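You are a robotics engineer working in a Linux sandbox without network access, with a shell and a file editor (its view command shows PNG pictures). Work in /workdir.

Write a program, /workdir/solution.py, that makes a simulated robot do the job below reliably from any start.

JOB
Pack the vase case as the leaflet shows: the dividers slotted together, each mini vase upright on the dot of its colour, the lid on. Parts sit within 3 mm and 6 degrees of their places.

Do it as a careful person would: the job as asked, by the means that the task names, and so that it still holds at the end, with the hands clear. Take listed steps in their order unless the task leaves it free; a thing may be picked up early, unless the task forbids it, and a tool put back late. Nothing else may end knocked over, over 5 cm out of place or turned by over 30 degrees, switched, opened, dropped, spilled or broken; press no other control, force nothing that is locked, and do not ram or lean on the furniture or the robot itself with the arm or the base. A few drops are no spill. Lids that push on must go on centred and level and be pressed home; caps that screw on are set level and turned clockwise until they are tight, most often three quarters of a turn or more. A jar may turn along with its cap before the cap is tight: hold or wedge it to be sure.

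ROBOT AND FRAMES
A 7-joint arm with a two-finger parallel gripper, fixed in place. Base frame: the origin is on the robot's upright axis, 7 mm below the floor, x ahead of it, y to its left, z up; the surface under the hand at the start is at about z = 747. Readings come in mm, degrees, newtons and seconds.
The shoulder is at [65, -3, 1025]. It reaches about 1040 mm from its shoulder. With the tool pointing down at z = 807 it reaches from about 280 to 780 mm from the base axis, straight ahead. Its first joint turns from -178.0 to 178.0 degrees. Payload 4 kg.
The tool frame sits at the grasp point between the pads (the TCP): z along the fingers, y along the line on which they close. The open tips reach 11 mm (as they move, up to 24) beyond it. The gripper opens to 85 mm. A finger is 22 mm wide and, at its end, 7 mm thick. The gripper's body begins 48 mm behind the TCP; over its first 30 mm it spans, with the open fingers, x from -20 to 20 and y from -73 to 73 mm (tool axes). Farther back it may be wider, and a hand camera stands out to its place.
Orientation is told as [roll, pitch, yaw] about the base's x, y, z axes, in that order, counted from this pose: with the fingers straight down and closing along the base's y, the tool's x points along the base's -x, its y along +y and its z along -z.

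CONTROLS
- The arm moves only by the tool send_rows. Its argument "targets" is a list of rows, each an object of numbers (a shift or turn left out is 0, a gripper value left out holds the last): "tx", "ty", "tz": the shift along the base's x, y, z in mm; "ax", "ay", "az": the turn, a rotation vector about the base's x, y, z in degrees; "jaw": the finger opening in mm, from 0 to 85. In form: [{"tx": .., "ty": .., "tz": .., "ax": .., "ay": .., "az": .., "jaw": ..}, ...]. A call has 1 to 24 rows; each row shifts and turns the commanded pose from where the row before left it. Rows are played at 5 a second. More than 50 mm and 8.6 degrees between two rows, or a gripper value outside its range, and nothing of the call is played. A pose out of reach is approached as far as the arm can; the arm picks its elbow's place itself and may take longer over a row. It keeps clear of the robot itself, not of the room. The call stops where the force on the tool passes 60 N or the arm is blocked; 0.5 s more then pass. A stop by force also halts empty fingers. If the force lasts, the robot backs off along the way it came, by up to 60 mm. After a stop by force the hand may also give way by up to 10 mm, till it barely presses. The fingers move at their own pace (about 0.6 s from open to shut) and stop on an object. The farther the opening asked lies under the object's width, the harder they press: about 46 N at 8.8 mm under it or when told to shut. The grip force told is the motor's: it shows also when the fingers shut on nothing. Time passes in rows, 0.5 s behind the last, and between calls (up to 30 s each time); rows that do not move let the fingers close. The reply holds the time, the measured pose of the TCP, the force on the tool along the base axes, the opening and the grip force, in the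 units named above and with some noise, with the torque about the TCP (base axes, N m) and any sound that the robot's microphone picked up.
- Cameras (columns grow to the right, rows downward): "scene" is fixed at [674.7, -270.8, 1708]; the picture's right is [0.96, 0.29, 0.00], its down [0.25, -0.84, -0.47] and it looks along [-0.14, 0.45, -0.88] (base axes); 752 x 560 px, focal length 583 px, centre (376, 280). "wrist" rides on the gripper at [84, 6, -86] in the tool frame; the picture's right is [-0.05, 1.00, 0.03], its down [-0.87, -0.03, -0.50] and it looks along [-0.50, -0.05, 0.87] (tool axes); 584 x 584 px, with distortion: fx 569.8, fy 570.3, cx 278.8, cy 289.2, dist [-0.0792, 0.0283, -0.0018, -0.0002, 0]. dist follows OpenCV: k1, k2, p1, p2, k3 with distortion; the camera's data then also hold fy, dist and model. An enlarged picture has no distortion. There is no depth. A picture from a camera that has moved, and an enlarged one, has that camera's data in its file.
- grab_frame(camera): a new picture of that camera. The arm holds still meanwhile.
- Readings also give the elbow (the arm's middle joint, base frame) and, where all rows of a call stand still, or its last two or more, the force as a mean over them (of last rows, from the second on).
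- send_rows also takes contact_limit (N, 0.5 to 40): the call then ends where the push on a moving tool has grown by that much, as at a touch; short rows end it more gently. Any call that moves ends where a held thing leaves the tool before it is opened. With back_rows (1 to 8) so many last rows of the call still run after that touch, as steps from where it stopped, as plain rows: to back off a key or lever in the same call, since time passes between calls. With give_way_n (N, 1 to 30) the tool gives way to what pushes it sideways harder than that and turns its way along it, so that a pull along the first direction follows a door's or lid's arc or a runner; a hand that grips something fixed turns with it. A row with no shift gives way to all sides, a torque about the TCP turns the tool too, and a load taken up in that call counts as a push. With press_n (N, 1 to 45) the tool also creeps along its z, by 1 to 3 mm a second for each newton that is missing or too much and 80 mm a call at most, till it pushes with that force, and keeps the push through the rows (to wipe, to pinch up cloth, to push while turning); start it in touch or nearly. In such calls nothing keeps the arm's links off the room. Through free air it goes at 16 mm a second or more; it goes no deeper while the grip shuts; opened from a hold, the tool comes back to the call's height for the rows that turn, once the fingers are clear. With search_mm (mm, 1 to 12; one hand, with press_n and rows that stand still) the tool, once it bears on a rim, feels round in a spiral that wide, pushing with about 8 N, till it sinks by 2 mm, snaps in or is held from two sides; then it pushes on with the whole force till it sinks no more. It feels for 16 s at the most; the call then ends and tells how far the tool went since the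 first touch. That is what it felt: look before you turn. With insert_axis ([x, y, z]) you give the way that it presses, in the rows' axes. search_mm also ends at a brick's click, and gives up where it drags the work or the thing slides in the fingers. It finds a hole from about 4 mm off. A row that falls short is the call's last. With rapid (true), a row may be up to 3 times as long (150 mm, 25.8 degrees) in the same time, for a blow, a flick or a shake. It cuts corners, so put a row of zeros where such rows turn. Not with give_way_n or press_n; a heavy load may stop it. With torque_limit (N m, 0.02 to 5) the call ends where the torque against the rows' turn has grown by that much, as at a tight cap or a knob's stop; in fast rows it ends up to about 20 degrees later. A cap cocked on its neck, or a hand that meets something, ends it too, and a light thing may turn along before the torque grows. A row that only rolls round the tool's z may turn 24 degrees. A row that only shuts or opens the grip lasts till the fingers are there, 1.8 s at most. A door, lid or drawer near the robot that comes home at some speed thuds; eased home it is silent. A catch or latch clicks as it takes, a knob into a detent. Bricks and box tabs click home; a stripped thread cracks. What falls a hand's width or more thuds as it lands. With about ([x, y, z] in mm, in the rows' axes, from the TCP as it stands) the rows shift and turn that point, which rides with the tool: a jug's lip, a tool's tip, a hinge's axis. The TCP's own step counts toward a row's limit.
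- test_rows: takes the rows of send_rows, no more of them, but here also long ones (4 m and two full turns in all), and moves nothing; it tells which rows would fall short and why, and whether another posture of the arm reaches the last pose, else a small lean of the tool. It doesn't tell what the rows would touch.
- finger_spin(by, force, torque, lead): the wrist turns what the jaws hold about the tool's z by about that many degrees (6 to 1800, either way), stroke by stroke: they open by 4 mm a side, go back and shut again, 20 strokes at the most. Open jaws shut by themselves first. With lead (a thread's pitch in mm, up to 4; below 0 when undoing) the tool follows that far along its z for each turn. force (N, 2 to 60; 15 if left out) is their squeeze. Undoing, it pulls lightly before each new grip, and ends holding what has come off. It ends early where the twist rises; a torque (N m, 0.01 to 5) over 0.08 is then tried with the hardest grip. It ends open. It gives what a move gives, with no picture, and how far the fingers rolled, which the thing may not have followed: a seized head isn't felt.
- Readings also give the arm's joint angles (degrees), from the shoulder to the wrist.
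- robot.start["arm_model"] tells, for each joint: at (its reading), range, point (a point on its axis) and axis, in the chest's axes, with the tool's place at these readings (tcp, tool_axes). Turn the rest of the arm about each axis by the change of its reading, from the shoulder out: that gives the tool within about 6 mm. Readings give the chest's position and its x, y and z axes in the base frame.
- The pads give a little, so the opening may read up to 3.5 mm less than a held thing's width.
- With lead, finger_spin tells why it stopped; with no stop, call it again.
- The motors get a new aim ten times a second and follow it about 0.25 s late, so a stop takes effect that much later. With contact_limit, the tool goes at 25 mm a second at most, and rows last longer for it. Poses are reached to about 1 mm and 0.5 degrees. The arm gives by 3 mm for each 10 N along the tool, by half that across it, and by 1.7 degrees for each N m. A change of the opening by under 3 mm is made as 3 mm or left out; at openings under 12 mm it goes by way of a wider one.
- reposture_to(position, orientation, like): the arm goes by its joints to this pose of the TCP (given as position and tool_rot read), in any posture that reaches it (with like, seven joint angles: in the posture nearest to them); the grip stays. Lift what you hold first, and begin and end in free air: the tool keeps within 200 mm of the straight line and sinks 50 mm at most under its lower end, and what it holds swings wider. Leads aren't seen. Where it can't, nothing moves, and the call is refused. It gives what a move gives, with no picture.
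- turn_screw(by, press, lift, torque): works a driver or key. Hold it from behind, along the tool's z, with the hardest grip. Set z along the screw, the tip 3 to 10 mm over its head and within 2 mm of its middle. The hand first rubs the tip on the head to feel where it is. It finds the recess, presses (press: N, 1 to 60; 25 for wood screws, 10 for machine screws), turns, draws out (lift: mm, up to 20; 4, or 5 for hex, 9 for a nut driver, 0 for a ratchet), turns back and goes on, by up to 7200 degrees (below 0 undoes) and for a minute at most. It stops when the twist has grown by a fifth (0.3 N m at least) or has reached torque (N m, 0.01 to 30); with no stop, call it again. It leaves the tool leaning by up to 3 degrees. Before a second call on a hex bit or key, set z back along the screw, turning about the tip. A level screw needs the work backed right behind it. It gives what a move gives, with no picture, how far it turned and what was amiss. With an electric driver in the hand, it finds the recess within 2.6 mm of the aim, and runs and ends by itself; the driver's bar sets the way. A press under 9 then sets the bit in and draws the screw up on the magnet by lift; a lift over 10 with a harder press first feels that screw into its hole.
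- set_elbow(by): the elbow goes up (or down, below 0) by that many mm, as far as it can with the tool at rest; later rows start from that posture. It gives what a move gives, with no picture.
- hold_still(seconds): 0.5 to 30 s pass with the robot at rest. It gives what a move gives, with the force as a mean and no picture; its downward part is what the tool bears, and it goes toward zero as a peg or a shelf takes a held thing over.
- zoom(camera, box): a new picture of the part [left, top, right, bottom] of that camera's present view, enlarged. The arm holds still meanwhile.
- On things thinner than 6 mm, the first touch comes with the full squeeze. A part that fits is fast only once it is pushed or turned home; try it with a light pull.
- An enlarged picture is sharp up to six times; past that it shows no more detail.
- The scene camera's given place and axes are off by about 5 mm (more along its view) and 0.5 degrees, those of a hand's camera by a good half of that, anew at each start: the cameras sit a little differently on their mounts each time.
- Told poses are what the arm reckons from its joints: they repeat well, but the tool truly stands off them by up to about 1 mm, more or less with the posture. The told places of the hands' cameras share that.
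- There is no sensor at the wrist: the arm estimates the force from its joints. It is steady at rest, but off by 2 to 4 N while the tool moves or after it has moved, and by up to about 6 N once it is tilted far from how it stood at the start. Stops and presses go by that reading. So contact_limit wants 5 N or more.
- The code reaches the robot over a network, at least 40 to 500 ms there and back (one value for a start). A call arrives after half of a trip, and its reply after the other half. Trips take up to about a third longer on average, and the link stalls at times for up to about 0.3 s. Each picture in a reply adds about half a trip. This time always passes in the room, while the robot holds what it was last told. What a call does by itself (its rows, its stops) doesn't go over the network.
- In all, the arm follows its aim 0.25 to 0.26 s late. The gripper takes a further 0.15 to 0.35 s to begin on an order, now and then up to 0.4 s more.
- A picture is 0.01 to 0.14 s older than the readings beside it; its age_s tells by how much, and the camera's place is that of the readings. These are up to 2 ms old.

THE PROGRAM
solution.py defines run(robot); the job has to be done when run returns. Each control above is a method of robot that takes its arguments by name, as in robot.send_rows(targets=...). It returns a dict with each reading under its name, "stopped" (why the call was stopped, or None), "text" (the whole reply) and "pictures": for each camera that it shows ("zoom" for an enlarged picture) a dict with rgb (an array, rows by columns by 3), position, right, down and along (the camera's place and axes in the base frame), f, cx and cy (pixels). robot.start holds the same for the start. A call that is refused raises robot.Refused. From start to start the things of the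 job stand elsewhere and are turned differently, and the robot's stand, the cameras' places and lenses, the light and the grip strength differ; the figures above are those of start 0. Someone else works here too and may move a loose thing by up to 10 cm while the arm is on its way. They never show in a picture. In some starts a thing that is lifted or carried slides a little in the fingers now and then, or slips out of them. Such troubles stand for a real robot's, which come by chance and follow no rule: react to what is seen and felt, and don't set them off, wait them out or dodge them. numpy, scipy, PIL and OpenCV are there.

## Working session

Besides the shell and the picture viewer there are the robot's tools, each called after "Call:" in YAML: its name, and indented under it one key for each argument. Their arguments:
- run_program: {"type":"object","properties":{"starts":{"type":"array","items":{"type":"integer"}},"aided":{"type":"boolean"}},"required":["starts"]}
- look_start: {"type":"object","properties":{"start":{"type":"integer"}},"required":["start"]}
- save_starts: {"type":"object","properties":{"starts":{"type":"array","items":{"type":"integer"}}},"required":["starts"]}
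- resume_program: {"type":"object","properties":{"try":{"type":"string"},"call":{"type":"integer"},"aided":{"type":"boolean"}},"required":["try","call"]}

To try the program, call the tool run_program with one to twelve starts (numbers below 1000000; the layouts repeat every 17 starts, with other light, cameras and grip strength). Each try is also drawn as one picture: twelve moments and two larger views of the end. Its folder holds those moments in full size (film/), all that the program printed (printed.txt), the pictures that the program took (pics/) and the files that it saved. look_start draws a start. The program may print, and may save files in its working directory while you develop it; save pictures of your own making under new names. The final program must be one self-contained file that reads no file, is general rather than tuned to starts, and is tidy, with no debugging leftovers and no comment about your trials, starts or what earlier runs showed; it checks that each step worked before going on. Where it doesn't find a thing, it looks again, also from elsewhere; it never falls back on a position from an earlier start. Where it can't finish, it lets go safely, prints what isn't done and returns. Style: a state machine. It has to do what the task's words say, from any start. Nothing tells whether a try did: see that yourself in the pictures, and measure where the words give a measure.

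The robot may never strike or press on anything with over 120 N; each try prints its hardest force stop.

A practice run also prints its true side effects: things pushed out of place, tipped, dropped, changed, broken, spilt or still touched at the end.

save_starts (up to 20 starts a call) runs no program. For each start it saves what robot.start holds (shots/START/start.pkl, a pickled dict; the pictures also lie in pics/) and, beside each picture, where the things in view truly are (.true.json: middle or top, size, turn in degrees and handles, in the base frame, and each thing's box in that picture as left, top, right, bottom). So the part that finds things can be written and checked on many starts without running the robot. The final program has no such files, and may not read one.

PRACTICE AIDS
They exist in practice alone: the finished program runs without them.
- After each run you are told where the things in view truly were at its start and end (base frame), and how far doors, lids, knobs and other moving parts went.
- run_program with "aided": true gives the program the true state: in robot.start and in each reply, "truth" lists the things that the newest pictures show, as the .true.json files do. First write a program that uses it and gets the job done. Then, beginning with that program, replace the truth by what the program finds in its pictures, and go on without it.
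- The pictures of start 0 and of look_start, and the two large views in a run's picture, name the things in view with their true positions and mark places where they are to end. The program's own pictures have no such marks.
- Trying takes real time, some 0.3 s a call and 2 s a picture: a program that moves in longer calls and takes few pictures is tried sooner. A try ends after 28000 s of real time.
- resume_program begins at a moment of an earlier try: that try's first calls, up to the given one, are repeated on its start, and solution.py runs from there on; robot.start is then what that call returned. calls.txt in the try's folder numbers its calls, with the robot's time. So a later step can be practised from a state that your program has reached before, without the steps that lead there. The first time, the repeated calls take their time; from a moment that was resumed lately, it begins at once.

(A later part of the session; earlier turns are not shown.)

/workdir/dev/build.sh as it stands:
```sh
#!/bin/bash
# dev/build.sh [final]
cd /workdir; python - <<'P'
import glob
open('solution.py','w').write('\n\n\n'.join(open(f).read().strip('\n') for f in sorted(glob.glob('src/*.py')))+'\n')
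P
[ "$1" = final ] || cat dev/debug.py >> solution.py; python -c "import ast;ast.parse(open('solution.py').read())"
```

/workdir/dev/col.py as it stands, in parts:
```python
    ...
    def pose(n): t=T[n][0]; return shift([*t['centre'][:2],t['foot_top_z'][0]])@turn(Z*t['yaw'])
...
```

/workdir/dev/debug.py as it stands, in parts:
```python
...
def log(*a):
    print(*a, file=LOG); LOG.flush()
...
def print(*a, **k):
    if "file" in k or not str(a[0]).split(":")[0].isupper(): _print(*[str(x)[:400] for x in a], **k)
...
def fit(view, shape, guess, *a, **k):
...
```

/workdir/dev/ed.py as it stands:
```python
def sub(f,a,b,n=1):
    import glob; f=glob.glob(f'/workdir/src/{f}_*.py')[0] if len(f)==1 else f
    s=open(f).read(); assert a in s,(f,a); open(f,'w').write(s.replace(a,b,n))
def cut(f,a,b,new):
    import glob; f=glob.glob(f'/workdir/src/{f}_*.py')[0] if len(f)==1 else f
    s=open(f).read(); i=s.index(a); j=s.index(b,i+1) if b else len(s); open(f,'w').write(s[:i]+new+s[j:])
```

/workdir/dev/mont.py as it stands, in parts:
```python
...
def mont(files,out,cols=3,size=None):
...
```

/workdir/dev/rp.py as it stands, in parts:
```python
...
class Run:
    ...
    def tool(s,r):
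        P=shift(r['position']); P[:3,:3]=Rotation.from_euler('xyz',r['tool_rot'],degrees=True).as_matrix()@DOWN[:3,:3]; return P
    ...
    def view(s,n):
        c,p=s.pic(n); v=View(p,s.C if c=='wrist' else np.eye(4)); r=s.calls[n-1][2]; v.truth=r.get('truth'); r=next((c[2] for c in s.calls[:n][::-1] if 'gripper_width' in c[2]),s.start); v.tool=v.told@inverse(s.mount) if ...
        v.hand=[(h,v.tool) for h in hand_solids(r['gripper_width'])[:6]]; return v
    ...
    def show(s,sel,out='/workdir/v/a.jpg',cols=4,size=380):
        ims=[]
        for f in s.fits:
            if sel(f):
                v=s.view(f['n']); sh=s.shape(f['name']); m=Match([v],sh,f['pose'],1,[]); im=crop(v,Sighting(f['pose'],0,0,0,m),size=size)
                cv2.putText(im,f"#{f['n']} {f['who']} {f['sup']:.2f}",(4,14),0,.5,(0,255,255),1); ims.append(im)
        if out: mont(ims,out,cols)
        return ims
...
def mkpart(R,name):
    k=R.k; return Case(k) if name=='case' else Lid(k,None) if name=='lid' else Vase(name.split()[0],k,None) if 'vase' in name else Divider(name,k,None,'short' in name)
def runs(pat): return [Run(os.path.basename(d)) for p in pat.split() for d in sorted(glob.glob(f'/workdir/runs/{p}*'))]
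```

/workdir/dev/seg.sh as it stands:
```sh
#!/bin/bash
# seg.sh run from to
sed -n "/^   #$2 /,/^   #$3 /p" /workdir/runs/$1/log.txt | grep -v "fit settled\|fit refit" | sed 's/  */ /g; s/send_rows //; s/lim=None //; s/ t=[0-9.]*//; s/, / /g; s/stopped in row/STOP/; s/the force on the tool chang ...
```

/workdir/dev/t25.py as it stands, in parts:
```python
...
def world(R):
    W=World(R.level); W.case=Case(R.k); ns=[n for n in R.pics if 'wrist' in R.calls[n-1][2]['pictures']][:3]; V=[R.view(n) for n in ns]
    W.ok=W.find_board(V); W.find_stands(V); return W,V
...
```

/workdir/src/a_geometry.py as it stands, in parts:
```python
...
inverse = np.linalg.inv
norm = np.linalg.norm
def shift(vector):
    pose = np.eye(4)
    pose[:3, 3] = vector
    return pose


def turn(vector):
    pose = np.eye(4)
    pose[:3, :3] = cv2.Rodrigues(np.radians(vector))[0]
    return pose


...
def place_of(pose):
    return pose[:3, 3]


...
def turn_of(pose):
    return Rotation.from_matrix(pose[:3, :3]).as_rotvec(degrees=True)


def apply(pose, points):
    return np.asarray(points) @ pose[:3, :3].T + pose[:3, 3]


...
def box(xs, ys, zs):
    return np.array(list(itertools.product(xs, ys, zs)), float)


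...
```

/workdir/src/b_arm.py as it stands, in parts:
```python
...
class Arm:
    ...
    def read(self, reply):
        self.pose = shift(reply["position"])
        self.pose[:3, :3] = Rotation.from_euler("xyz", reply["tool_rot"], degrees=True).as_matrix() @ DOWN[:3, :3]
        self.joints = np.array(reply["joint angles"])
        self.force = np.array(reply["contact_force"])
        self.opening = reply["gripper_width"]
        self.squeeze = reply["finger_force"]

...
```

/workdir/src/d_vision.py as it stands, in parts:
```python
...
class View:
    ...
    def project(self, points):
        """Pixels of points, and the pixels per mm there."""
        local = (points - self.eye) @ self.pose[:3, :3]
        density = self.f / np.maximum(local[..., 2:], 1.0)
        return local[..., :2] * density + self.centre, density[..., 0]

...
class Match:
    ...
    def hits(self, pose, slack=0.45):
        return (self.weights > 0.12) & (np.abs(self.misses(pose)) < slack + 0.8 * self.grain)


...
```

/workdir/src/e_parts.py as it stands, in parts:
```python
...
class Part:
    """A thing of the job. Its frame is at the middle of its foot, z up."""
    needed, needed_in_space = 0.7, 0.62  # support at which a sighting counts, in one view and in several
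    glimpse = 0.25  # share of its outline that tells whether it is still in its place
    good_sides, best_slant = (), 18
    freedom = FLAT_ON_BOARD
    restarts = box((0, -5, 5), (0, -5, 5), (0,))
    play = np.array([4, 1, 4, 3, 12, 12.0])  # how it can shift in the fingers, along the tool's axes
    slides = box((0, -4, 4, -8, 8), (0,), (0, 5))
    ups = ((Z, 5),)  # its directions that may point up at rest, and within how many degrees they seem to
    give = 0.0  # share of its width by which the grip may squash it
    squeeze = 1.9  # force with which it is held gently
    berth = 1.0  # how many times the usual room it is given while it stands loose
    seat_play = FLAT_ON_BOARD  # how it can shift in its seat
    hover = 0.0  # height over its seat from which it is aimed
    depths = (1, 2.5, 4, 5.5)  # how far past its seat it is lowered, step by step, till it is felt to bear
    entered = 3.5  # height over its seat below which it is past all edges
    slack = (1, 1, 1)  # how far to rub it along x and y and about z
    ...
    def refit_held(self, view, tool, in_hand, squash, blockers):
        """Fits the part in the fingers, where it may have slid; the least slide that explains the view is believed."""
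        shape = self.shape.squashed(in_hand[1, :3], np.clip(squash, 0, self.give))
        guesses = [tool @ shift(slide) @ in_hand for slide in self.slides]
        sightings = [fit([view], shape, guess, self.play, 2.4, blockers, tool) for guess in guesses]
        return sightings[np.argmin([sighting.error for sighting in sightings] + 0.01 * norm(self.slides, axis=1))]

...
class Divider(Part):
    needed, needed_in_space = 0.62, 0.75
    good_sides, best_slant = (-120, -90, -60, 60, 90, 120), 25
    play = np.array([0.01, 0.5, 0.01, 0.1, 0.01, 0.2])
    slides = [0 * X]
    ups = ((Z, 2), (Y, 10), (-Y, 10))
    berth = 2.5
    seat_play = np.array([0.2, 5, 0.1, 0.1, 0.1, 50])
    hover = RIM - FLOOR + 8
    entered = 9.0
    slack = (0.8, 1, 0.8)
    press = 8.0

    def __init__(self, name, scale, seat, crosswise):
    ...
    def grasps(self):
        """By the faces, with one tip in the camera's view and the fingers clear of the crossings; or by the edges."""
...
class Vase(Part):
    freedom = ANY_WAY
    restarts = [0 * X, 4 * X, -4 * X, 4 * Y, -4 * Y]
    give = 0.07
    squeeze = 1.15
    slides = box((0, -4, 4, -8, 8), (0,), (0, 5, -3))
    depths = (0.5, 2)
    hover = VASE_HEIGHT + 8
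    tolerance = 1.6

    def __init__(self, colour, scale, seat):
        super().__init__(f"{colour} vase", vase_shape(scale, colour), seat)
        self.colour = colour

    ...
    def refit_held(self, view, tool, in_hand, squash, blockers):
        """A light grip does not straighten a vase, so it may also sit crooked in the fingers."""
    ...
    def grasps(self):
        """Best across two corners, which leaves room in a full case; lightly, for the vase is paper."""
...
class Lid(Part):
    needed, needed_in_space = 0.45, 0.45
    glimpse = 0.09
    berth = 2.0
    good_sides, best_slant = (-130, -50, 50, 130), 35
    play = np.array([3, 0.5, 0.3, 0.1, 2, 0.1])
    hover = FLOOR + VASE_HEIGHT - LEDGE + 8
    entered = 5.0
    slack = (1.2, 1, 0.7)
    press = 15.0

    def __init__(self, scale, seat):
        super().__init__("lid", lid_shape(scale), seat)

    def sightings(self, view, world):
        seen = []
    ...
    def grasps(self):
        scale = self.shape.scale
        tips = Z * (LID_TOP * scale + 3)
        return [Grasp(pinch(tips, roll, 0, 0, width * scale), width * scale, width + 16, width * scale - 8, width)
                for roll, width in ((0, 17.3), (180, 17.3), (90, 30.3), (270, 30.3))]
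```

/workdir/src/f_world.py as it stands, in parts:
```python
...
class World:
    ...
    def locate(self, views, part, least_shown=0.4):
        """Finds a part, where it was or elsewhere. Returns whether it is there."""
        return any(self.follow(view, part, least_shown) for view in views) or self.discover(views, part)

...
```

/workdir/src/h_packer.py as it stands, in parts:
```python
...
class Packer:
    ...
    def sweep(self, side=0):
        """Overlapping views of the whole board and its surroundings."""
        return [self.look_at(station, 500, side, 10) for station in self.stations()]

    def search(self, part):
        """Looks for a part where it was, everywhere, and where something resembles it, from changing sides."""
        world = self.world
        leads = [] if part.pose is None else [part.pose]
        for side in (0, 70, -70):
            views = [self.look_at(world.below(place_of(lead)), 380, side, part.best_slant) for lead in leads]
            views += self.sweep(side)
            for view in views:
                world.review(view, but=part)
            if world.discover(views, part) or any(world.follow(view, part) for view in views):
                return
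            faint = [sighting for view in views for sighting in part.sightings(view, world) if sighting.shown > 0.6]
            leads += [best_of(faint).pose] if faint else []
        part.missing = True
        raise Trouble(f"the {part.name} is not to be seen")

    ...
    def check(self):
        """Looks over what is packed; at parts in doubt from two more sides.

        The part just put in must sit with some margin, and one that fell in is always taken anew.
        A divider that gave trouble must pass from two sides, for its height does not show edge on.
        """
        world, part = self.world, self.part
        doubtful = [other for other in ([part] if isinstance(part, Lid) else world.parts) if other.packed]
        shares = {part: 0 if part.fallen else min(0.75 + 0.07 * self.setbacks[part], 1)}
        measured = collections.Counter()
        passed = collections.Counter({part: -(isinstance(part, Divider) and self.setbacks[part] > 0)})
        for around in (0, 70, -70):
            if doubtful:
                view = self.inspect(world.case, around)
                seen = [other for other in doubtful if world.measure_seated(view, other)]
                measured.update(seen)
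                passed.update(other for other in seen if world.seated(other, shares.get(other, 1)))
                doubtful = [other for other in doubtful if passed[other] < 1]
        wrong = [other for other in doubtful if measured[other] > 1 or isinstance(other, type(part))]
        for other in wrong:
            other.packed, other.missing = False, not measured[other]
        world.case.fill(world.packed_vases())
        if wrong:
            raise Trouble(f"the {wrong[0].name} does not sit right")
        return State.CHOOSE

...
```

View /workdir/v/a.jpg

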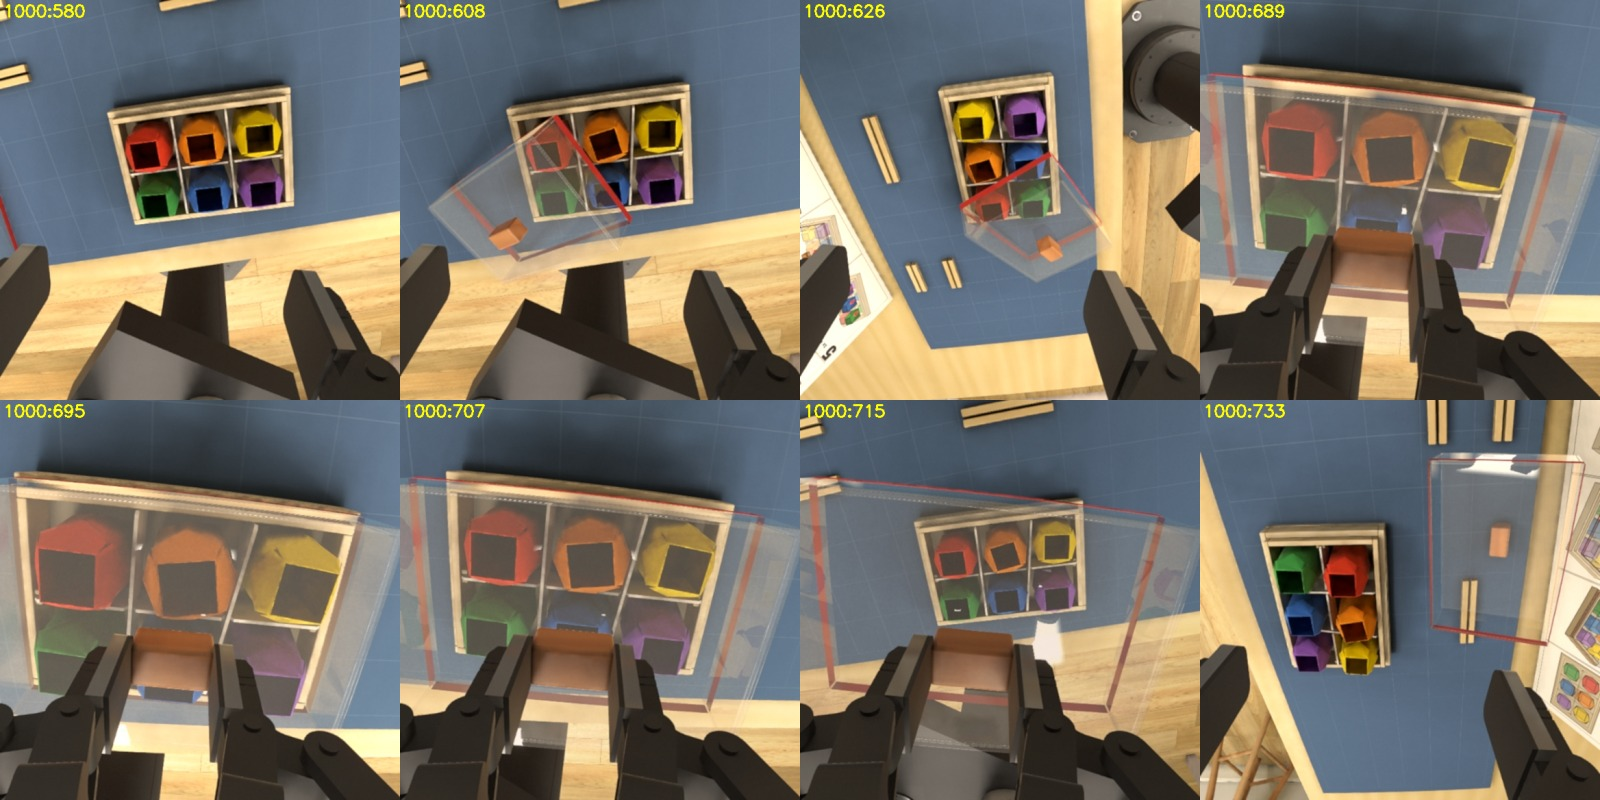

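```bash
cd /workdir/dev; ls | tr '\n' ' '; cat rp.py | cut -c1-200; grep -l fits.pkl *.py; grep -h "load lid" ../runs/05[0-6]*/log.txt | sed 's/  */ /g' | cut -c1-110 | head -40
```

```text
both.sh brief.sh build.sh cal0.npy cal6.pkl cmp.py col.py debug.py drops.py e1.py e2.py e3.py e4.py ed.py g1.py g2.py geo.py geo2.py go.py go2.py grip_base.py lib0.py log4.pkl mont.py opt.py raw.py res.py rp.py seg.sh summ.py t1.py t10.py t11.py t12.py t13.py t14.py t15.py t16.py t17.py t18.py t19.py t2.py t20.py t21.py t22.py t23.py t24.py t25.py t26.py t27.py t28.py t29.py t3.py t30.py t31.py t32.py t33.py t34.py t35.py t36.py t37.py t38.py t39.py t4.py t40.py t41.py t42.py t43.py t44.py t45.py t46.py t47.py t48.py t49.py t5.py t50.py t51.py t52.py t53.py t6.py t7.py t8.py t9.py tr.sh tv.py x1.py x2.py x3.py x4.py x5.py from tv import *
import re,os
class Run:
    def __init__(s,d):
        s.d=d=sorted(glob.glob(f'/workdir/runs/{d}'))[-1]; s.start,s.calls=pickle.load(open(d+'/calls.pkl','rb'))
        fs=[f for f in sorted(glob.glob(d+'/pics/*.png'),key=lambda f:int(os.path.basename(f).split('_')[0])) if '/000_' not in f]
        s.pics=[i+1 for i,c in enumerate(s.calls) if c[0] in('grab_frame','zoom')]; s.files=dict(zip(s.pics,fs[-len(s.pics):]))
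        s.log=open(d+'/log.txt').read(); m=re.findall(r'CAL \[(.*?)\] \[(.*?)\] \[(.*?)\].*?float64\((.*?)\)',s.log)
        s.C=displacement(np.array((m[-1][0]+' '+m[-1][1]).split(),float)) if m else np.eye(4); s.k=float(m[-1][3]) if m else 1.; s.level=float(m[-1][2].split()[2]) if m else 756.
        p=dict((s.start['pictures'] or s.calls[0][2]['pictures'])['wrist'],rgb=np.zeros((584,584,3),np.uint8)); s.mount=inverse(s.tool(s.start))@View(p).told
        s.fits=pickle.load(open(d+'/fits.pkl','rb')) if os.path.exists(d+'/fits.pkl') else []
    def tool(s,r):
        P=shift(r['position']); P[:3,:3]=Rotation.from_euler('xyz',r['tool_rot'],degrees=True).as_matrix()@DOWN[:3,:3]; return P
    def pic(s,n):
        (c,p),=s.calls[n-1][2]['pictures'].items(); return c,dict(p,rgb=cv2.imread(s.files[n])[...,::-1].copy())
    def view(s,n):
        c,p=s.pic(n); v=View(p,s.C if c=='wrist' else np.eye(4)); r=s.calls[n-1][2]; v.truth=r.get('truth'); r=next((c[2] for c in s.calls[:n][::-1] if 'gripper_width' in c[2]),s.start); v.tool=v.told
        v.hand=[(h,v.tool) for h in hand_solids(r['gripper_width'])[:6]]; return v
    def shape(s,name):
        k=s.k
        return case_shape(k) if name=='case' else lid_shape(k) if name=='lid' else vase_shape(k,name.split()[0]) if 'vase' in name else Divider(name,k,None,'short' in name).shape
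    def show(s,sel,out='/workdir/v/a.jpg',cols=4,size=380):
        ims=[]
        for f in s.fits:
            if sel(f):
                v=s.view(f['n']); sh=s.shape(f['name']); m=Match([v],sh,f['pose'],1,[]); im=crop(v,Sighting(f['pose'],0,0,0,m),size=size)
                cv2.putText(im,f"#{f['n']} {f['who']} {f['sup']:.2f}",(4,14),0,.5,(0,255,255),1); ims.append(im)
        if out: mont(ims,out,cols)
        return ims
def tname(t):
    n=t['name']; return 'case' if n=='vase case' else 'lid' if 'lid' in n else n.replace(' mini','') if ('mini' in n or 'divider' in n) else None
def truth_things(R,v,cache={}):
    out=[]
    for t in v.truth:
        n=tname(t)
        if n and t['tilt']<5:
            if (R.d,n) not in cache: cache[R.d,n]=R.shape(n)
            sh=cache[R.d,n]; out.append((n,sh,shift(t['centre'])@turn(Z*t['yaw'])@shift(-sh.middle)))
    return out
def mkpart(R,name):
    k=R.k; return Case(k) if name=='case' else Lid(k,None) if name=='lid' else Vase(name.split()[0],k,None) if 'vase' in name else Divider(name,k,None,'short' in name)
def runs(pat): return [Run(os.path.basename(d)) for p in pat.split() for d in sorted(glob.glob(f'/workdir/runs/{p}*'))]
debug.py
rp.py
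 load lid est [ 0.37 -0.1 -0.09] [-0. 0.02 -0. ] sup 0.88 true [ 0.4 -0.29 -1.16] 0 /0.2 
 load lid est [ 0.53 0. -0.12] [-0.01 0.55 -0.01] sup 0.61 true [ 0.48 -0.93 -0.98] 0 /0.6 
 load lid est [ 0.02 -0.23 -0.08] [ 0.01 0.34 -0. ] sup 0.86 true [ 1.16 0.88 -1.86] 0 /0.3 
 load lid est [ 0. -0.14 -0.11] [0.01 0.39 0. ] sup 0.93 true [ 0.68 0.51 -1.08] 0 /0.2 
 load lid est [0.66 0.2 0.02] [-0.01 -0.1 0. ] sup 0.87 true [ 1.36 0.1 -0.02] 0 /0.3 
 load lid est [0.56 0.16 0.02] [-0.01 -0.07 0. ] sup 0.84 true [0.78 0.11 0.45] 0 /0.1 
 load lid est [ 0.65 0.43 -0.07] [-0.02 -0.02 0. ] sup 0.97 true [ 0.76 0.05 -0.46] 0 /0.2 
 load lid est [ 0.67 0.36 -0.11] [-0.03 -0.01 0. ] sup 0.79 true [0.5 0.42 0.42] 0 /0.1 
 load lid est [-0.74 -0.14 -0.09] [-0.01 -0. -0.01] sup 0.95 true [ 2.6 0.09 -3.24] 1 /0.2 
 load lid est [-0.75 -0.34 -0.12] [-0.01 -0.02 -0.01] sup 0.71 true [ 2.74 -0.89 -3.35] 0 /0.6 
 load lid est [ 0.08 -0.19 -0.11] [ 0. -0.23 -0. ] sup 0.92 true [ 0.08 0.08 -0.36] 0 /0.3 
 load lid est [-0.11 -0.22 -0.13] [ 0. -0.1 -0. ] sup 0.74 true [ 0.28 0.12 -0.22] 0 /0.1 
 load lid est [ 0.2 -0.07 -0.13] [ 0. -0.22 0. ] sup 0.91 true [ 1.04 -0.23 -0.97] 0 /0.2 
 load lid est [ 0.21 0.07 -0.18] [0. 0.45 0.01] sup 0.64 true [ 0.47 0.04 -0.96] 0 /0.5 
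 load lid est [-0.21 -0.23 -0.13] [ 0. -0.33 0. ] sup 0.92 true [ 0.15 0.45 -0.42] 0 /0.5 
 load lid est [-0.26 -0.37 -0.15] [ 0. -0.32 -0. ] sup 0.75 true [-0.28 -0.05 -0.32] 0 /0.2 
 load lid est [ 0.05 0.37 -0.03] [-0.01 -0.32 -0. ] sup 0.96 true [ 0.5 0.99 -0.66] 0 /0.2 
 load lid est [ 0.04 0.34 -0.05] [-0.01 -0.12 -0.01] sup 0.91 true [0.27 1.01 0.17] 0 /0.3 
 load lid est [ 0. -0.02 -0.18] [-0. 0.09 -0. ] sup 0.90 true [-0.11 1. -0.79] 0 /0.1 
 load lid est [ 0.13 -0.05 -0.23] [-0.01 0.62 0. ] sup 0.66 true [-0.67 0.52 -0.78] 0 /0.9 
 load lid est [-0.27 0.26 -0.15] [-0.01 -0.14 0. ] sup 0.99 true [-0.49 0.26 -0.55] 0 /0.3 
 load lid est [-0.21 0.27 -0.2 ] [-0.02 0.11 0. ] sup 0.89 true [-0.46 0.01 0.03] 0 /0.2 
 load lid est [-1.37 -0.06 -0.25] [ 0.01 -0.1 -0. ] sup 0.81 true [-0.85 -0.25 -0.73] 0 /0.2 
 load lid est [-0.63 -0. -0.32] [ 0.01 1.2 -0. ] sup 0.72 true [-1.23 -0.18 -1.11] 0 /1.4 
 load lid est [-0.1 -0.11 -0.24] [-0. -0.41 -0. ] sup 0.88 true [-0.49 0.39 -1.62] 0 /0.4 
 load lid est [ 0.04 -0.25 -0.33] [-0.01 -0.23 -0. ] sup 0.68 true [-0.57 -0.04 -0.9 ] 0 /0.0 
 load lid est [-0.05 0.09 -0.07] [-0. -0.14 0. ] sup 0.99 true [ 0.58 -0.34 -0.63] 0 /0.3 
 load lid est [-0.36 0.14 0.09] [-0.01 -0.42 -0. ] sup 0.96 true [-0.54 0.04 0.18] 0 /0.5 
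 load lid est [-0.39 0.15 0.11] [-0.01 -0.39 -0. ] sup 0.94 true [ 0.23 0.37 -0.06] 0 /0.1 
 load lid est [-0.84 0.36 -0.19] [-0.01 -0.04 -0. ] sup 0.96 true [-0.82 0.71 -0.34] 0 /0.1 
 load lid est [-0.85 0.38 -0.27] [-0.02 0.06 -0. ] sup 0.79 true [-0.64 0.6 -0.29] 0 /0.1 
 load lid est [-0.76 -0.3 0.04] [ 0.02 0.16 -0. ] sup 0.93 true [ 0.09 0.23 -0.01] 0 /0.3 
 load lid est [ 0.02 -0.59 0.01] [0.03 0.18 0.02] sup 0.95 true [ 0.59 -0.85 -0.71] 0 /0.5 
 load lid est [ 0.08 -0.62 0.04] [0.03 0.04 0.03] sup 0.90 true [ 0.83 0.23 -0.35] 0 /0.3 
 load lid est [0.19 0.08 0.06] [ 0.01 -0.24 0.01] sup 0.86 true [-0.05 0.51 0.09] 0 /0.1 
 load lid est [-1.14 0.19 -0.01] [-0.01 -0.46 -0. ] sup 1.00 true [-0.76 0.24 -1.29] 0 /0.4 
 load lid est [-1.09 0.27 -0.02] [-0.02 -0.51 0.01] sup 0.99 true [ 0.02 -0. -1.45] 0 /0.2 
 load lid est [-1.1 0.3 -0.01] [-0.02 -0.35 0.01] sup 0.98 true [-0.42 -0.2 -0.42] 0 /0.3 
 load lid est [0.17 0.04 5.04] [-0. -1.94 -0. ] sup 0.48 
 load lid est [-0.14 -0. 0.04] [-0. -1.61 0. ] sup 0.34 
```

```bash
cd /workdir/dev; python - <<'P'
from rp import *
R=Run('056_start1000')
R.show(lambda f:(f['who']=='load' and f['n'] in (653,689,715)),cols=3,size=520)
P
```

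```text
(no output)
```

View /workdir/v/a.jpg

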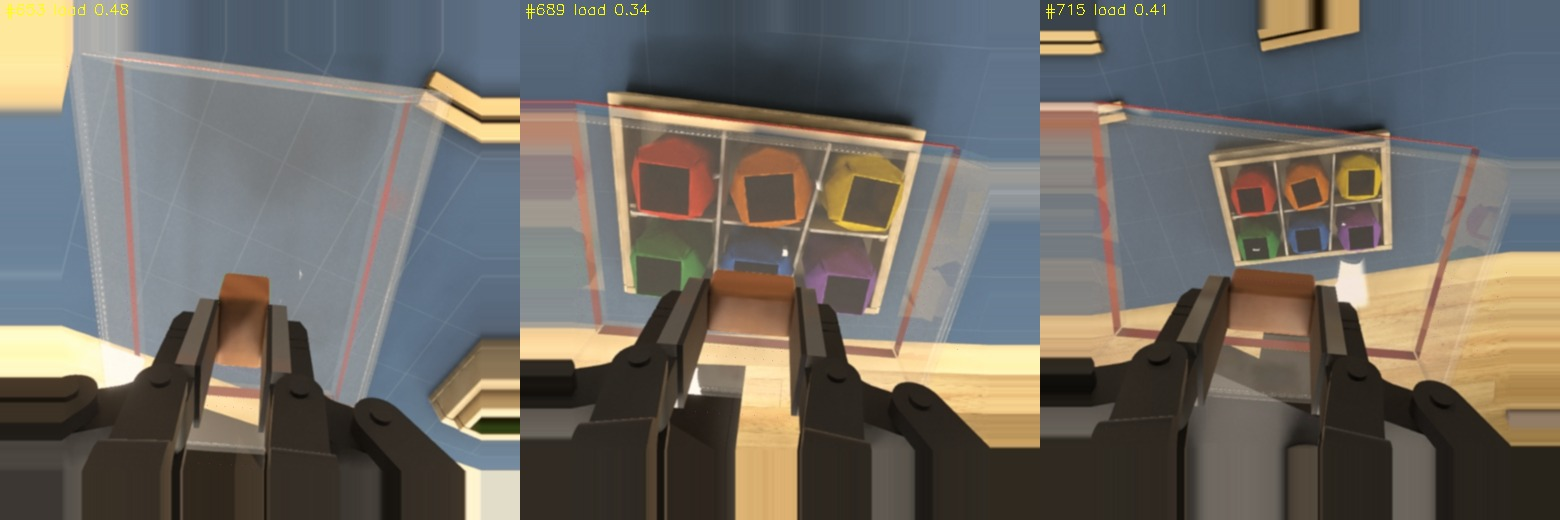

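```bash
cd /workdir/dev; cat > t54.py <<'P'
from rp import *
R=Run('056_start1000'); L=mkpart(R,'lid'); ims=[]
for n,g in ((653,0),(689,2),(695,2),(707,2),(715,2),(717,2)):
    v=R.view(n); tool=v.told@inverse(R.mount); v.hand=[(h,tool) for h,_ in v.hand]
    ih=inverse(L.grasps[g].tool); res=[]
    for x,z,p in itertools.product((0,-4,4,-8,8),(0,3,6),(0,-3,3,-6,6)):
        s=fit([v],L.shape,tool@shift([x,0,z])@shift(Z*15)@turn(Y*p)@shift(-Z*15)@ih,np.array([3,0.5,3,0.5,3,0.5]),2.4,[],tool); res.append(s)
    res.sort(key=lambda s:s.error)
    for s in res[:1]+res[8:9]:
        d=inverse(tool)@s.pose@inverse(ih); print(n,round(s.error,2),round(s.support,2),place_of(d).round(1),turn_of(d).round(1),(place_of(inverse(tool)@s.pose)-place_of(ih)).round(1))
    im=(v.rgb[...,::-1]*255).clip(0,255).astype(np.uint8).copy(); s=res[0]; h=s.match.hits(s.pose)
    for p,k in zip(v.project(apply(s.pose,s.match.points))[0],h): cv2.circle(im,tuple(int(a) for a in p.round()),1,(0,255,0) if k else (255,0,255),-1)
    ims.append(im)
mont([ims[0],ims[1],ims[4]],'/workdir/v/a.jpg',3,520)
P
python t54.py
```

```text
653 0.26 0.99 [-1.2 -0.2  9. ] [-0.1  0.6  0. ] [-0.5 -0.1  9. ]
653 0.27 0.99 [-1.2 -0.2  9. ] [-0.1  0.6  0. ] [-0.4 -0.1  9. ]
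689 0.32 0.87 [-1.6 -0.   8.5] [0.  0.2 0.1] [-1.3 -0.1  8.5]
689 0.6 0.54 [-6.6 -0.   8.5] [0.  0.2 0. ] [-6.4 -0.   8.5]
695 0.45 0.74 [-1.1  0.   8.5] [ 0.1 -1.4  0.1] [-2.9 -0.1  8.5]
695 0.61 0.56 [-1.  -0.1  7.5] [0.1 0.9 0.2] [ 0.1 -0.1  7.5]
707 0.34 0.89 [-1.2 -0.   8.5] [ 0.1 -1.4  0.1] [-3.  -0.1  8.4]
707 0.59 0.56 [9.1 0.  8.5] [ 0.1 -1.1  0. ] [ 7.7 -0.1  8.5]
715 0.29 0.95 [-1.3 -0.1  8.4] [ 0.  -1.3  0. ] [-2.9 -0.1  8.3]
715 0.31 0.94 [-1.2 -0.1  8.3] [ 0.  -1.4  0. ] [-2.9 -0.1  8.3]
717 0.26 0.95 [-1.3 -0.1 11. ] [-0.1 -1.3  0.1] [-3.  -0.1 10.9]
717 0.63 0.46 [-8.5 -0.  10.7] [ 0.  -1.5  0. ] [-10.4  -0.   10.7]
```

View /workdir/v/a.jpg

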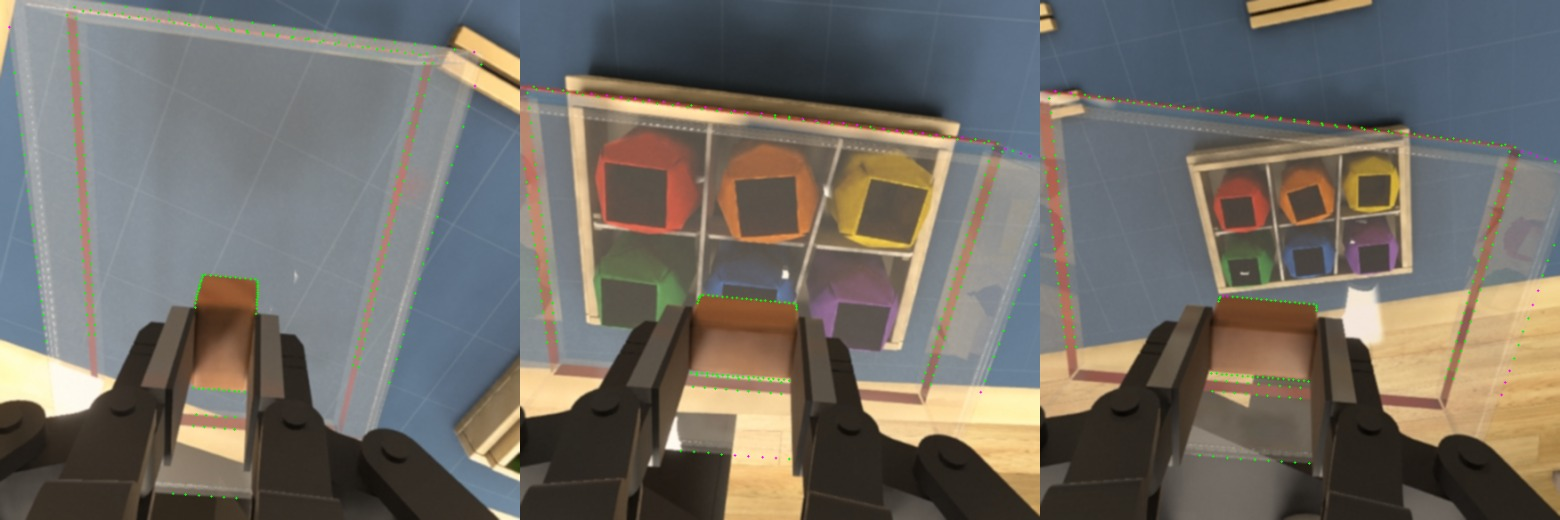

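```bash
cd /workdir; grep -h "load " runs/056_start1000/log.txt | sed 's/  */ /g' | awk '{printf "%s |", $0} END{print ""}' | sed 's/load //g; s/est //g; s/\([0-9]\.[0-9]\)[0-9]/\1/g' | cut -c1-1500; python - <<'P'
import glob,re,numpy as np
n=0
for d in sorted(glob.glob('runs/0[2-5]*')):
    try: log=open(d+'/log.txt').read()
    except: continue
    ms=list(re.finditer(r'#(\d+) pic \d+\n(?:\s+fit.*\n)*\s+load lid est \[(.*?)\] \[(.*?)\] sup (\S+)(?: true \[(.*?)\] (\d+) /(\S+))?',log))
    if not ms: continue
    n+=1
    F=re.findall(r'w=1[67]\.\d (\d+)\.\dN',log)
    for m in ms[:1]:
        e=np.array(m[2].split(),float); t=np.array(m[5].split(),float) if m[5] else e
        if abs(t).max()>2.5 or float(m[4])<0.6: print(d[5:],m[1],e.round(1),m[4],t.round(1),F[-1:] )
print(n)
P
dev/seg.sh 056_start1000 587 598 130; dev/seg.sh 056_start1000 673 689 130
```

```text
 long [ 0. -0.2 0. ] [ 0.0 -0. -0.0] sup 0.9  | long [ 0.8 -0.1 0. ] [ 0.0 0. -0. ] sup 0.8  | long [ 0.8 -0.1 0. ] [0.0 0. 0.0] sup 0.6  | first [ 0. -0.1 -0. ] [-0. -0. -0.] sup 0.9  | first [-0.4 -0.2 -0. ] [-0. -0. 0.] sup 0.9  | first [-0.4 -0.3 -0. ] [-0. -0. 0.0] sup 1.0  | second [-0. -0.1 -0. ] [-0. 0. 0.] sup 0.9  | second [-1.4 -0.2 -0. ] [-0. 0. -0.] sup 0.9  | second [-1.4 -0.3 -0. ] [-0. -0. 0.0] sup 1.0  | yellow [-0.5 -0.3 0.5 ] [ 0.3 -0.2 -0.2] sup 0.9  | yellow [ 0.1 -0.3 -1.8] [ 0.1 -0.1 0.9] sup 0.9  | orange [-0.1 -0.2 1.4] [-0.1 0.8 0.1] sup 0.9  | orange [-1.0 -0.3 0.4] [-0.1 0.6 0.5] sup 0.9  | red [ 0.1 -0.2 -0.3] [ 0.0 -0.7 0.0] sup 0.9  | red [-0.3 -0.4 -2.0] [-0.0 -0.9 -0.1] sup 0.9  | purple [ 1.1 -0.2 0.0] [0.0 0.1 0.0] sup 0.9  | purple [ 0.6 -0.2 -0.5] [ 0.0 -1.1 0.5] sup 0.8  | purple [ 1.6 -0.4 -3.5] [ 0.6 -0.5 1.6] sup 0.7  | blue [ 0.4 -0.4 0.1] [-0.2 -0.4 -0.1 ] sup 0.9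  | blue [-0. -0.4 -3.0] [-0.1 -0.9 -0.2] sup 0.8  | green [ 0.7 -0.2 -0.6] [ 0.0 -0.9 0.4] sup 0.8  | green [ 0.7 -0.2 -3.8] [-0.1 -1.7 1.8] sup 0.8  | lid [0.1 0.0 5.0] [-0. -1.9 -0. ] sup 0.4  | lid [-0.1 -0. 0.0] [-0. -1.6 0. ] sup 0.3  | lid [-0.1 -0. 0.0] [-0. -1.6 0. ] sup 0.3 KEPT | lid [-1.6 0. 0.0] [-0. -1.2 0.0] sup 0.3  | lid [-1.6 0. 0.0] [-0. -1.0 0.0] sup 0.4  | lid [-0.9 0. 0.0] [-0. -2.1 0.0] sup 0.4  |
022_start133 315 [-0.3  0.1  4.9] 0.92 [0.7 0.2 4.2] ['26']
038_start156 241 [-0.9 -0.3  4.9] 0.73 [-0.1  0.8  3.1] ['26']
039_start154 603 [ 0.8 -0.1  5.1] 0.74 [1.9 0.1 5.5] ['46']
050_start311 441 [-0.7 -0.1 -0.1] 0.95 [ 2.6  0.1 -3.2] ['68']
056_start1000 653 [0.2 0.  5. ] 0.48 [0.2 0.  5. ] ['62']
52
 #587 n=16 lim=6.0 p=[235.1 453.6 826.3] r=[0.0 -0.3 -145.6] F=[-0.3 -0.5 -1.1] w=33.6 0.1N 
 #588 n=1 p=[235.2 453.5 827.2] r=[0.1 -0.3 -145.6] F=[0.3 0.4 -1.2] w=17.7 61.6N 
 #589 n=1 p=[235.3 453.5 827.3] r=[0.1 -0.3 -145.6] F=[0.1 -0.6 -1.2] w=17.7 61.8N 
 #590 n=1 p=[235.2 453.5 827.3] r=[0.0 -0.3 -145.6] F=[-1.4 -1.1 -1.7] w=17.7 61.5N 
 #591 n=1 p=[235.2 453.4 827.3] r=[0.1 -0.3 -145.6] F=[-1.6 -2.5 -1.1] w=17.7 62.0N 
 #592 n=1 p=[235.3 453.5 827.3] r=[0.0 -0.3 -145.6] F=[-1.7 -1.4 -1.2] w=17.7 62.3N 
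 #593 n=4 p=[234.8 453.3 850.8] r=[0.0 -0.3 -145.6] F=[-1.9 -0.2 -2.9] w=17.7 61.1N 
 #594 n=1 p=[234.8 453.3 850.6] r=[0.1 -0.3 -145.6] F=[-1.8 -0.2 -2.9] w=17.7 60.7N 
 #595 n=1 p=[234.7 453.3 850.6] r=[0.1 -0.3 -145.6] F=[-1.9 -0.2 -2.9] w=17.7 61.1N 
 #596 n=1 p=[234.7 453.3 850.6] r=[0.1 -0.3 -145.6] F=[-1.9 -0.2 -2.9] w=17.7 61.5N 
 #597 n=1 p=[234.8 453.3 850.6] r=[0.1 -0.3 -145.6] F=[-1.8 -0.1 -3.0] w=17.7 61.1N 
 plan [ 0. 0. 72.35] pitch 0 w 17.5 bank 0.0 True [457.29 242.03 778.25]
CARRY lid cpu 77
 #598 n=19 p=[410.3 285.8 904.5] r=[0.2 -0.1 146.9] F=[-0.6 -0.6 -1.0] w=9.3 0.1N STOP 15: the held thing left the tool; the comma
 #673 n=15 lim=6.0 p=[287.0 439.0 824.9] r=[-0.1 0.1 -30.0] F=[-0.3 0.2 -1.0] w=46.7 0.2N 
 #674 n=1 p=[287.1 439.0 825.3] r=[-0.1 0.1 -30.0] F=[1.2 -0.4 -0.8] w=30.7 83.3N 
 #675 n=1 p=[287.1 439.0 825.3] r=[0.0 0.1 -30.0] F=[0.3 0.9 -1.0] w=30.7 83.6N 
 #676 n=1 p=[287.0 439.0 825.3] r=[0.0 0.1 -29.9] F=[-0.7 -1.5 -1.8] w=30.7 83.4N 
 #677 n=1 p=[287.1 439.0 825.3] r=[0.0 0.1 -30.0] F=[-0.8 -2.4 -1.6] w=30.7 83.7N 
 #678 n=1 p=[287.1 439.0 825.3] r=[0.0 0.1 -30.0] F=[0.7 -0.8 -0.1] w=30.7 83.3N 
 #679 n=4 p=[287.2 439.0 849.6] r=[-0.1 0.1 -30.0] F=[-2.1 -0.6 -3.4] w=30.7 83.0N 
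 #680 n=1 p=[287.0 438.9 849.2] r=[-0.1 0.1 -30.0] F=[-2.1 -0.4 -3.4] w=30.7 83.4N 
 #681 n=1 p=[287.1 438.9 849.3] r=[-0.1 0.1 -30.0] F=[-2.2 -0.5 -3.4] w=30.7 83.1N 
 #682 n=1 p=[287.1 438.9 849.3] r=[-0.1 0.1 -30.0] F=[-2.2 -0.4 -3.4] w=30.7 83.5N 
 #683 n=1 p=[287.1 438.9 849.3] r=[-0.1 0.1 -30.0] F=[-2.1 -0.4 -3.4] w=30.7 83.1N 
 plan [ 0. 0. 71.6] pitch 0 w 30.6 bank 0.0 True [457.57 242.13 778.26]
CARRY lid cpu 125
 #684 n=21 p=[458.6 242.1 893.2] r=[0.3 -0.1 -141.3] F=[-1.7 -1.6 0.1] w=30.7 83.5N 
 #685 n=1 p=[458.6 242.1 893.7] r=[0.2 -0.1 -141.2] F=[-1.7 -1.6 0.1] w=30.7 84.1N 
 #686 n=1 p=[458.6 242.1 893.7] r=[0.2 -0.1 -141.2] F=[-1.8 -1.6 0.1] w=30.7 84.2N 
 #687 n=1 p=[458.5 242.1 893.7] r=[0.2 -0.1 -141.2] F=[-1.7 -1.5 0.1] w=30.7 83.9N 
 #688 n=1 p=[458.5 242.1 893.7] r=[0.2 -0.1 -141.2] F=[-1.7 -1.5 0.0] w=30.7 83.5N 
 #689 pic 94
```

```bash
cd /workdir/dev; cat > /tmp/e.py <<'EOF'
from ed import *
sub('e','''    play = np.array([3, 0.5, 0.3, 0.1, 2, 0.1])
''','''    play = np.array([3, 0.5, 0.3, 0.1, 2, 0.1])
    slides = box((0, -4, 4, -8, 8), (0,), (0, 3, 5, 7, 9, 11, 13))
''')
sub('e','''    slides = box((0, -4, 4, -8, 8), (0,), (0, 5))
''','''    slides = [0 * X]  # how far it may have slid in them
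''')
sub('e','''    slides = [0 * X]
''','')
sub('e','(0,), (0, 5, -3))','(0,), (0, 5, 9, -3))')
sub('e','LID_TOP * scale + 3)','LID_TOP * scale + 2)')
sub('h','''        doubtful = [other for other in ([part] if isinstance(part, Lid) else world.parts) if other.packed]
''','''        closed = isinstance(part, Lid) and part.packed
        doubtful = [part] if closed else [other for other in world.parts if other.packed]
''')
sub('h','''            views += self.sweep(side)
''','''            if world.held and world.locate(views, part):  # a load is not carried about more than need be
                return
            views += self.sweep(side)
''')
EOF
PYTHONPATH=. python /tmp/e.py; grep -n "slides =" ../src/e_parts.py; cat res.py; grep -n "Lid" /tmp/src_bak[5-7]/h_packer.py | cut -c1-170
```

```text
38:    slides = [0 * X]  # how far it may have slid in them
266:        slides = np.arange(-12, 12, 0.2)
278:    slides = box((0, -4, 4, -8, 8), (0,), (0, 5, 9, -3))
346:    slides = box((0, -4, 4, -8, 8), (0,), (0, 3, 5, 7, 9, 11, 13))
"""res.py RUN NPACKED [LAST]: appends a dev preamble that restores the calibration; stops once LAST parts are packed"""
import sys,re,glob,os
os.system('/workdir/dev/build.sh')
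d=glob.glob('/workdir/runs/'+sys.argv[1])[0]; m=re.findall(r'CAL \[(.*?)\] \[(.*?)\] \[(.*?)\].*?float64\((.*?)\)',open(d+'/log.txt').read())[-1]
six=[float(x) for x in (m[0]+' '+m[1]).split()]; p=[float(x) for x in m[2].split()]; k=float(m[3]); N=int(sys.argv[2]); LAST=int(sys.argv[3]) if len(sys.argv)>3 else N+1
open('/workdir/solution.py','a').write(f'''

class Packer(Packer):
    def __init__(s, robot):
        robot.start = dict(robot.start, pictures=robot.grab_frame(camera="wrist")["pictures"])
        super().__init__(robot); s.correction = displacement(np.array({six})); s.world.level = {p[2]}; s.world.case = Case({k})
        log("CAL [{m[0]}] [{m[1]}] [{m[2]}] float64({k})")
        s.arm.jaw = min(s.arm.opening, 85); s.arm.move(s.arm.drawn_in(shift(Z * 60) @ s.arm.aim)); s.arm.set_jaw(0); s.arm.set_jaw(0); s.arm.set_jaw(85)
    def calibrate(s):
        W = s.world; v = s.inspect(W.case); W.unpack_kit(v, W.case.pose, {k}); W.find_board(s.overview); W.find_stands(s.overview)
        for p in W.parts[:{N}]: W.put(p, W.case.pose @ p.seat); p.packed = True
        if {N} == 2 and not W.measure_seated(v, W.parts[1]):
            a, b = W.parts[1:3]; a.seat, b.seat = b.seat, a.seat; W.put(a, W.case.pose @ a.seat)
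        W.case.fill([p for p in W.parts if p.packed and isinstance(p, Vase)]); s.take_stock()
        p = W.parts[{N}]; s.setbacks[p] = 1
        if p.missing:
            T = [t for t in s.robot.grab_frame(camera="scene")["truth"] if (p.name.split() + [""])[-3 if p.name != "lid" else 0] in t["name"]]
            if T: p.pose = shift(max(T, key=lambda t: t["tilt"])["centre"])
        s.part = W.parts[{N} - 1]; return State.CHECK if {N} > 3 else State.CHOOSE
    def choose(s):
        return State.DONE if sum(p.packed for p in s.world.parts) >= {LAST} else super().choose()
''')
/tmp/src_bak5/h_packer.py:355:        if isinstance(self.part, Lid):
/tmp/src_bak5/h_packer.py:390:        doubtful = [other for other in ([part] if isinstance(part, Lid) else world.parts) if other.packed]
/tmp/src_bak6/h_packer.py:356:        if isinstance(self.part, Lid):
/tmp/src_bak6/h_packer.py:391:        doubtful = [other for other in ([part] if isinstance(part, Lid) else world.parts) if other.packed]
/tmp/src_bak7/h_packer.py:365:        if isinstance(self.part, Lid):
/tmp/src_bak7/h_packer.py:401:        doubtful = [other for other in ([part] if isinstance(part, Lid) else world.parts) if other.packed]
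```

```bash
cd /workdir/dev; cat > /tmp/e.py <<'EOF'
from ed import *
sub('h','''        wrong = [other for other in doubtful if measured[other] > 1 or isinstance(other, type(part))]
''','''        hidden = [other for other in doubtful if isinstance(other, Divider) and not isinstance(part, Divider)]
        wrong = [other for other in doubtful if measured[other] > 1 or other not in hidden]
''')
sub('h','''for its height does not show edge on.
''','''for its height does not show edge on.
        Only dividers may go unseen, and only between the vases.
''')
EOF
PYTHONPATH=. python /tmp/e.py; ./build.sh; head -5 tv.py | cut -c1-200; cat > t55.py <<'P'
from rp import *
import sys
n=collections.Counter()
for R in runs(sys.argv[1]):
    parts={}
    for f in R.fits:
        if f['who']=='load' and 'divider' not in f['name'] and (len(sys.argv)<3 or f['name']=='lid'):
            P=parts.setdefault(f['name'],mkpart(R,f['name'])); v=R.view(f['n']); tool=v.told@inverse(R.mount); v.hand=[(h,tool) for h,_ in v.hand]
            s=P.refit_held(v,tool,inverse(tool)@f['guess'],0,[]); d=(inverse(tool)@s.pose)[:3,3]-(inverse(tool)@f['pose'])[:3,3]; n[f['name']=='lid']+=1
            if norm(d)>1.5: print(R.d[-14:],f['n'],f['name'],d.round(1),round(f['sup'],2),round(s.support,2))
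print(n)
P
(python t55.py '056' > /tmp/o1 &) ; python t55.py '050 051 039 038' lid; sleep 20; cat /tmp/o1
```

```text
"""offline helpers"""
import sys,pickle,glob,time
sys.path.insert(0,'/workdir/dev')
from mont import mont
exec(''.join(open(f).read() for f in sorted(glob.glob('/workdir/src/*.py'))))
s/039_start154 603 lid [-1.   0.1  1.7] 0.74 0.81
s/038_start156 241 lid [ 1.2  0.3 -1.7] 0.73 0.8
Counter({True: 67})
/056_start1000 437 purple vase [-3.3  0.4  1.6] 0.75 0.64
/056_start1000 653 lid [ 0.4 -0.2  4. ] 0.48 0.99
/056_start1000 689 lid [-0.4 -0.   8.8] 0.34 0.86
/056_start1000 695 lid [-1.9  0.   9. ] 0.33 0.72
/056_start1000 707 lid [-0.9  0.   8.9] 0.38 0.88
/056_start1000 715 lid [-1.  -0.1  8.8] 0.42 0.95
/056_start1000 717 lid [-0.9 -0.  11. ] 0.4 0.95
/056_start1002 386 purple vase [-2.3  0.2  0.9] 0.81 0.63
/056_start1002 584 green vase [-1.5  0.2  0.7] 0.84 0.69
/056_start1003 215 yellow vase [ 1.5 -0.1 -0.5] 0.86 0.79
/056_start1003 333 red vase [-1.4 -0.4  0.8] 0.92 0.86
Counter({False: 81, True: 16})
```

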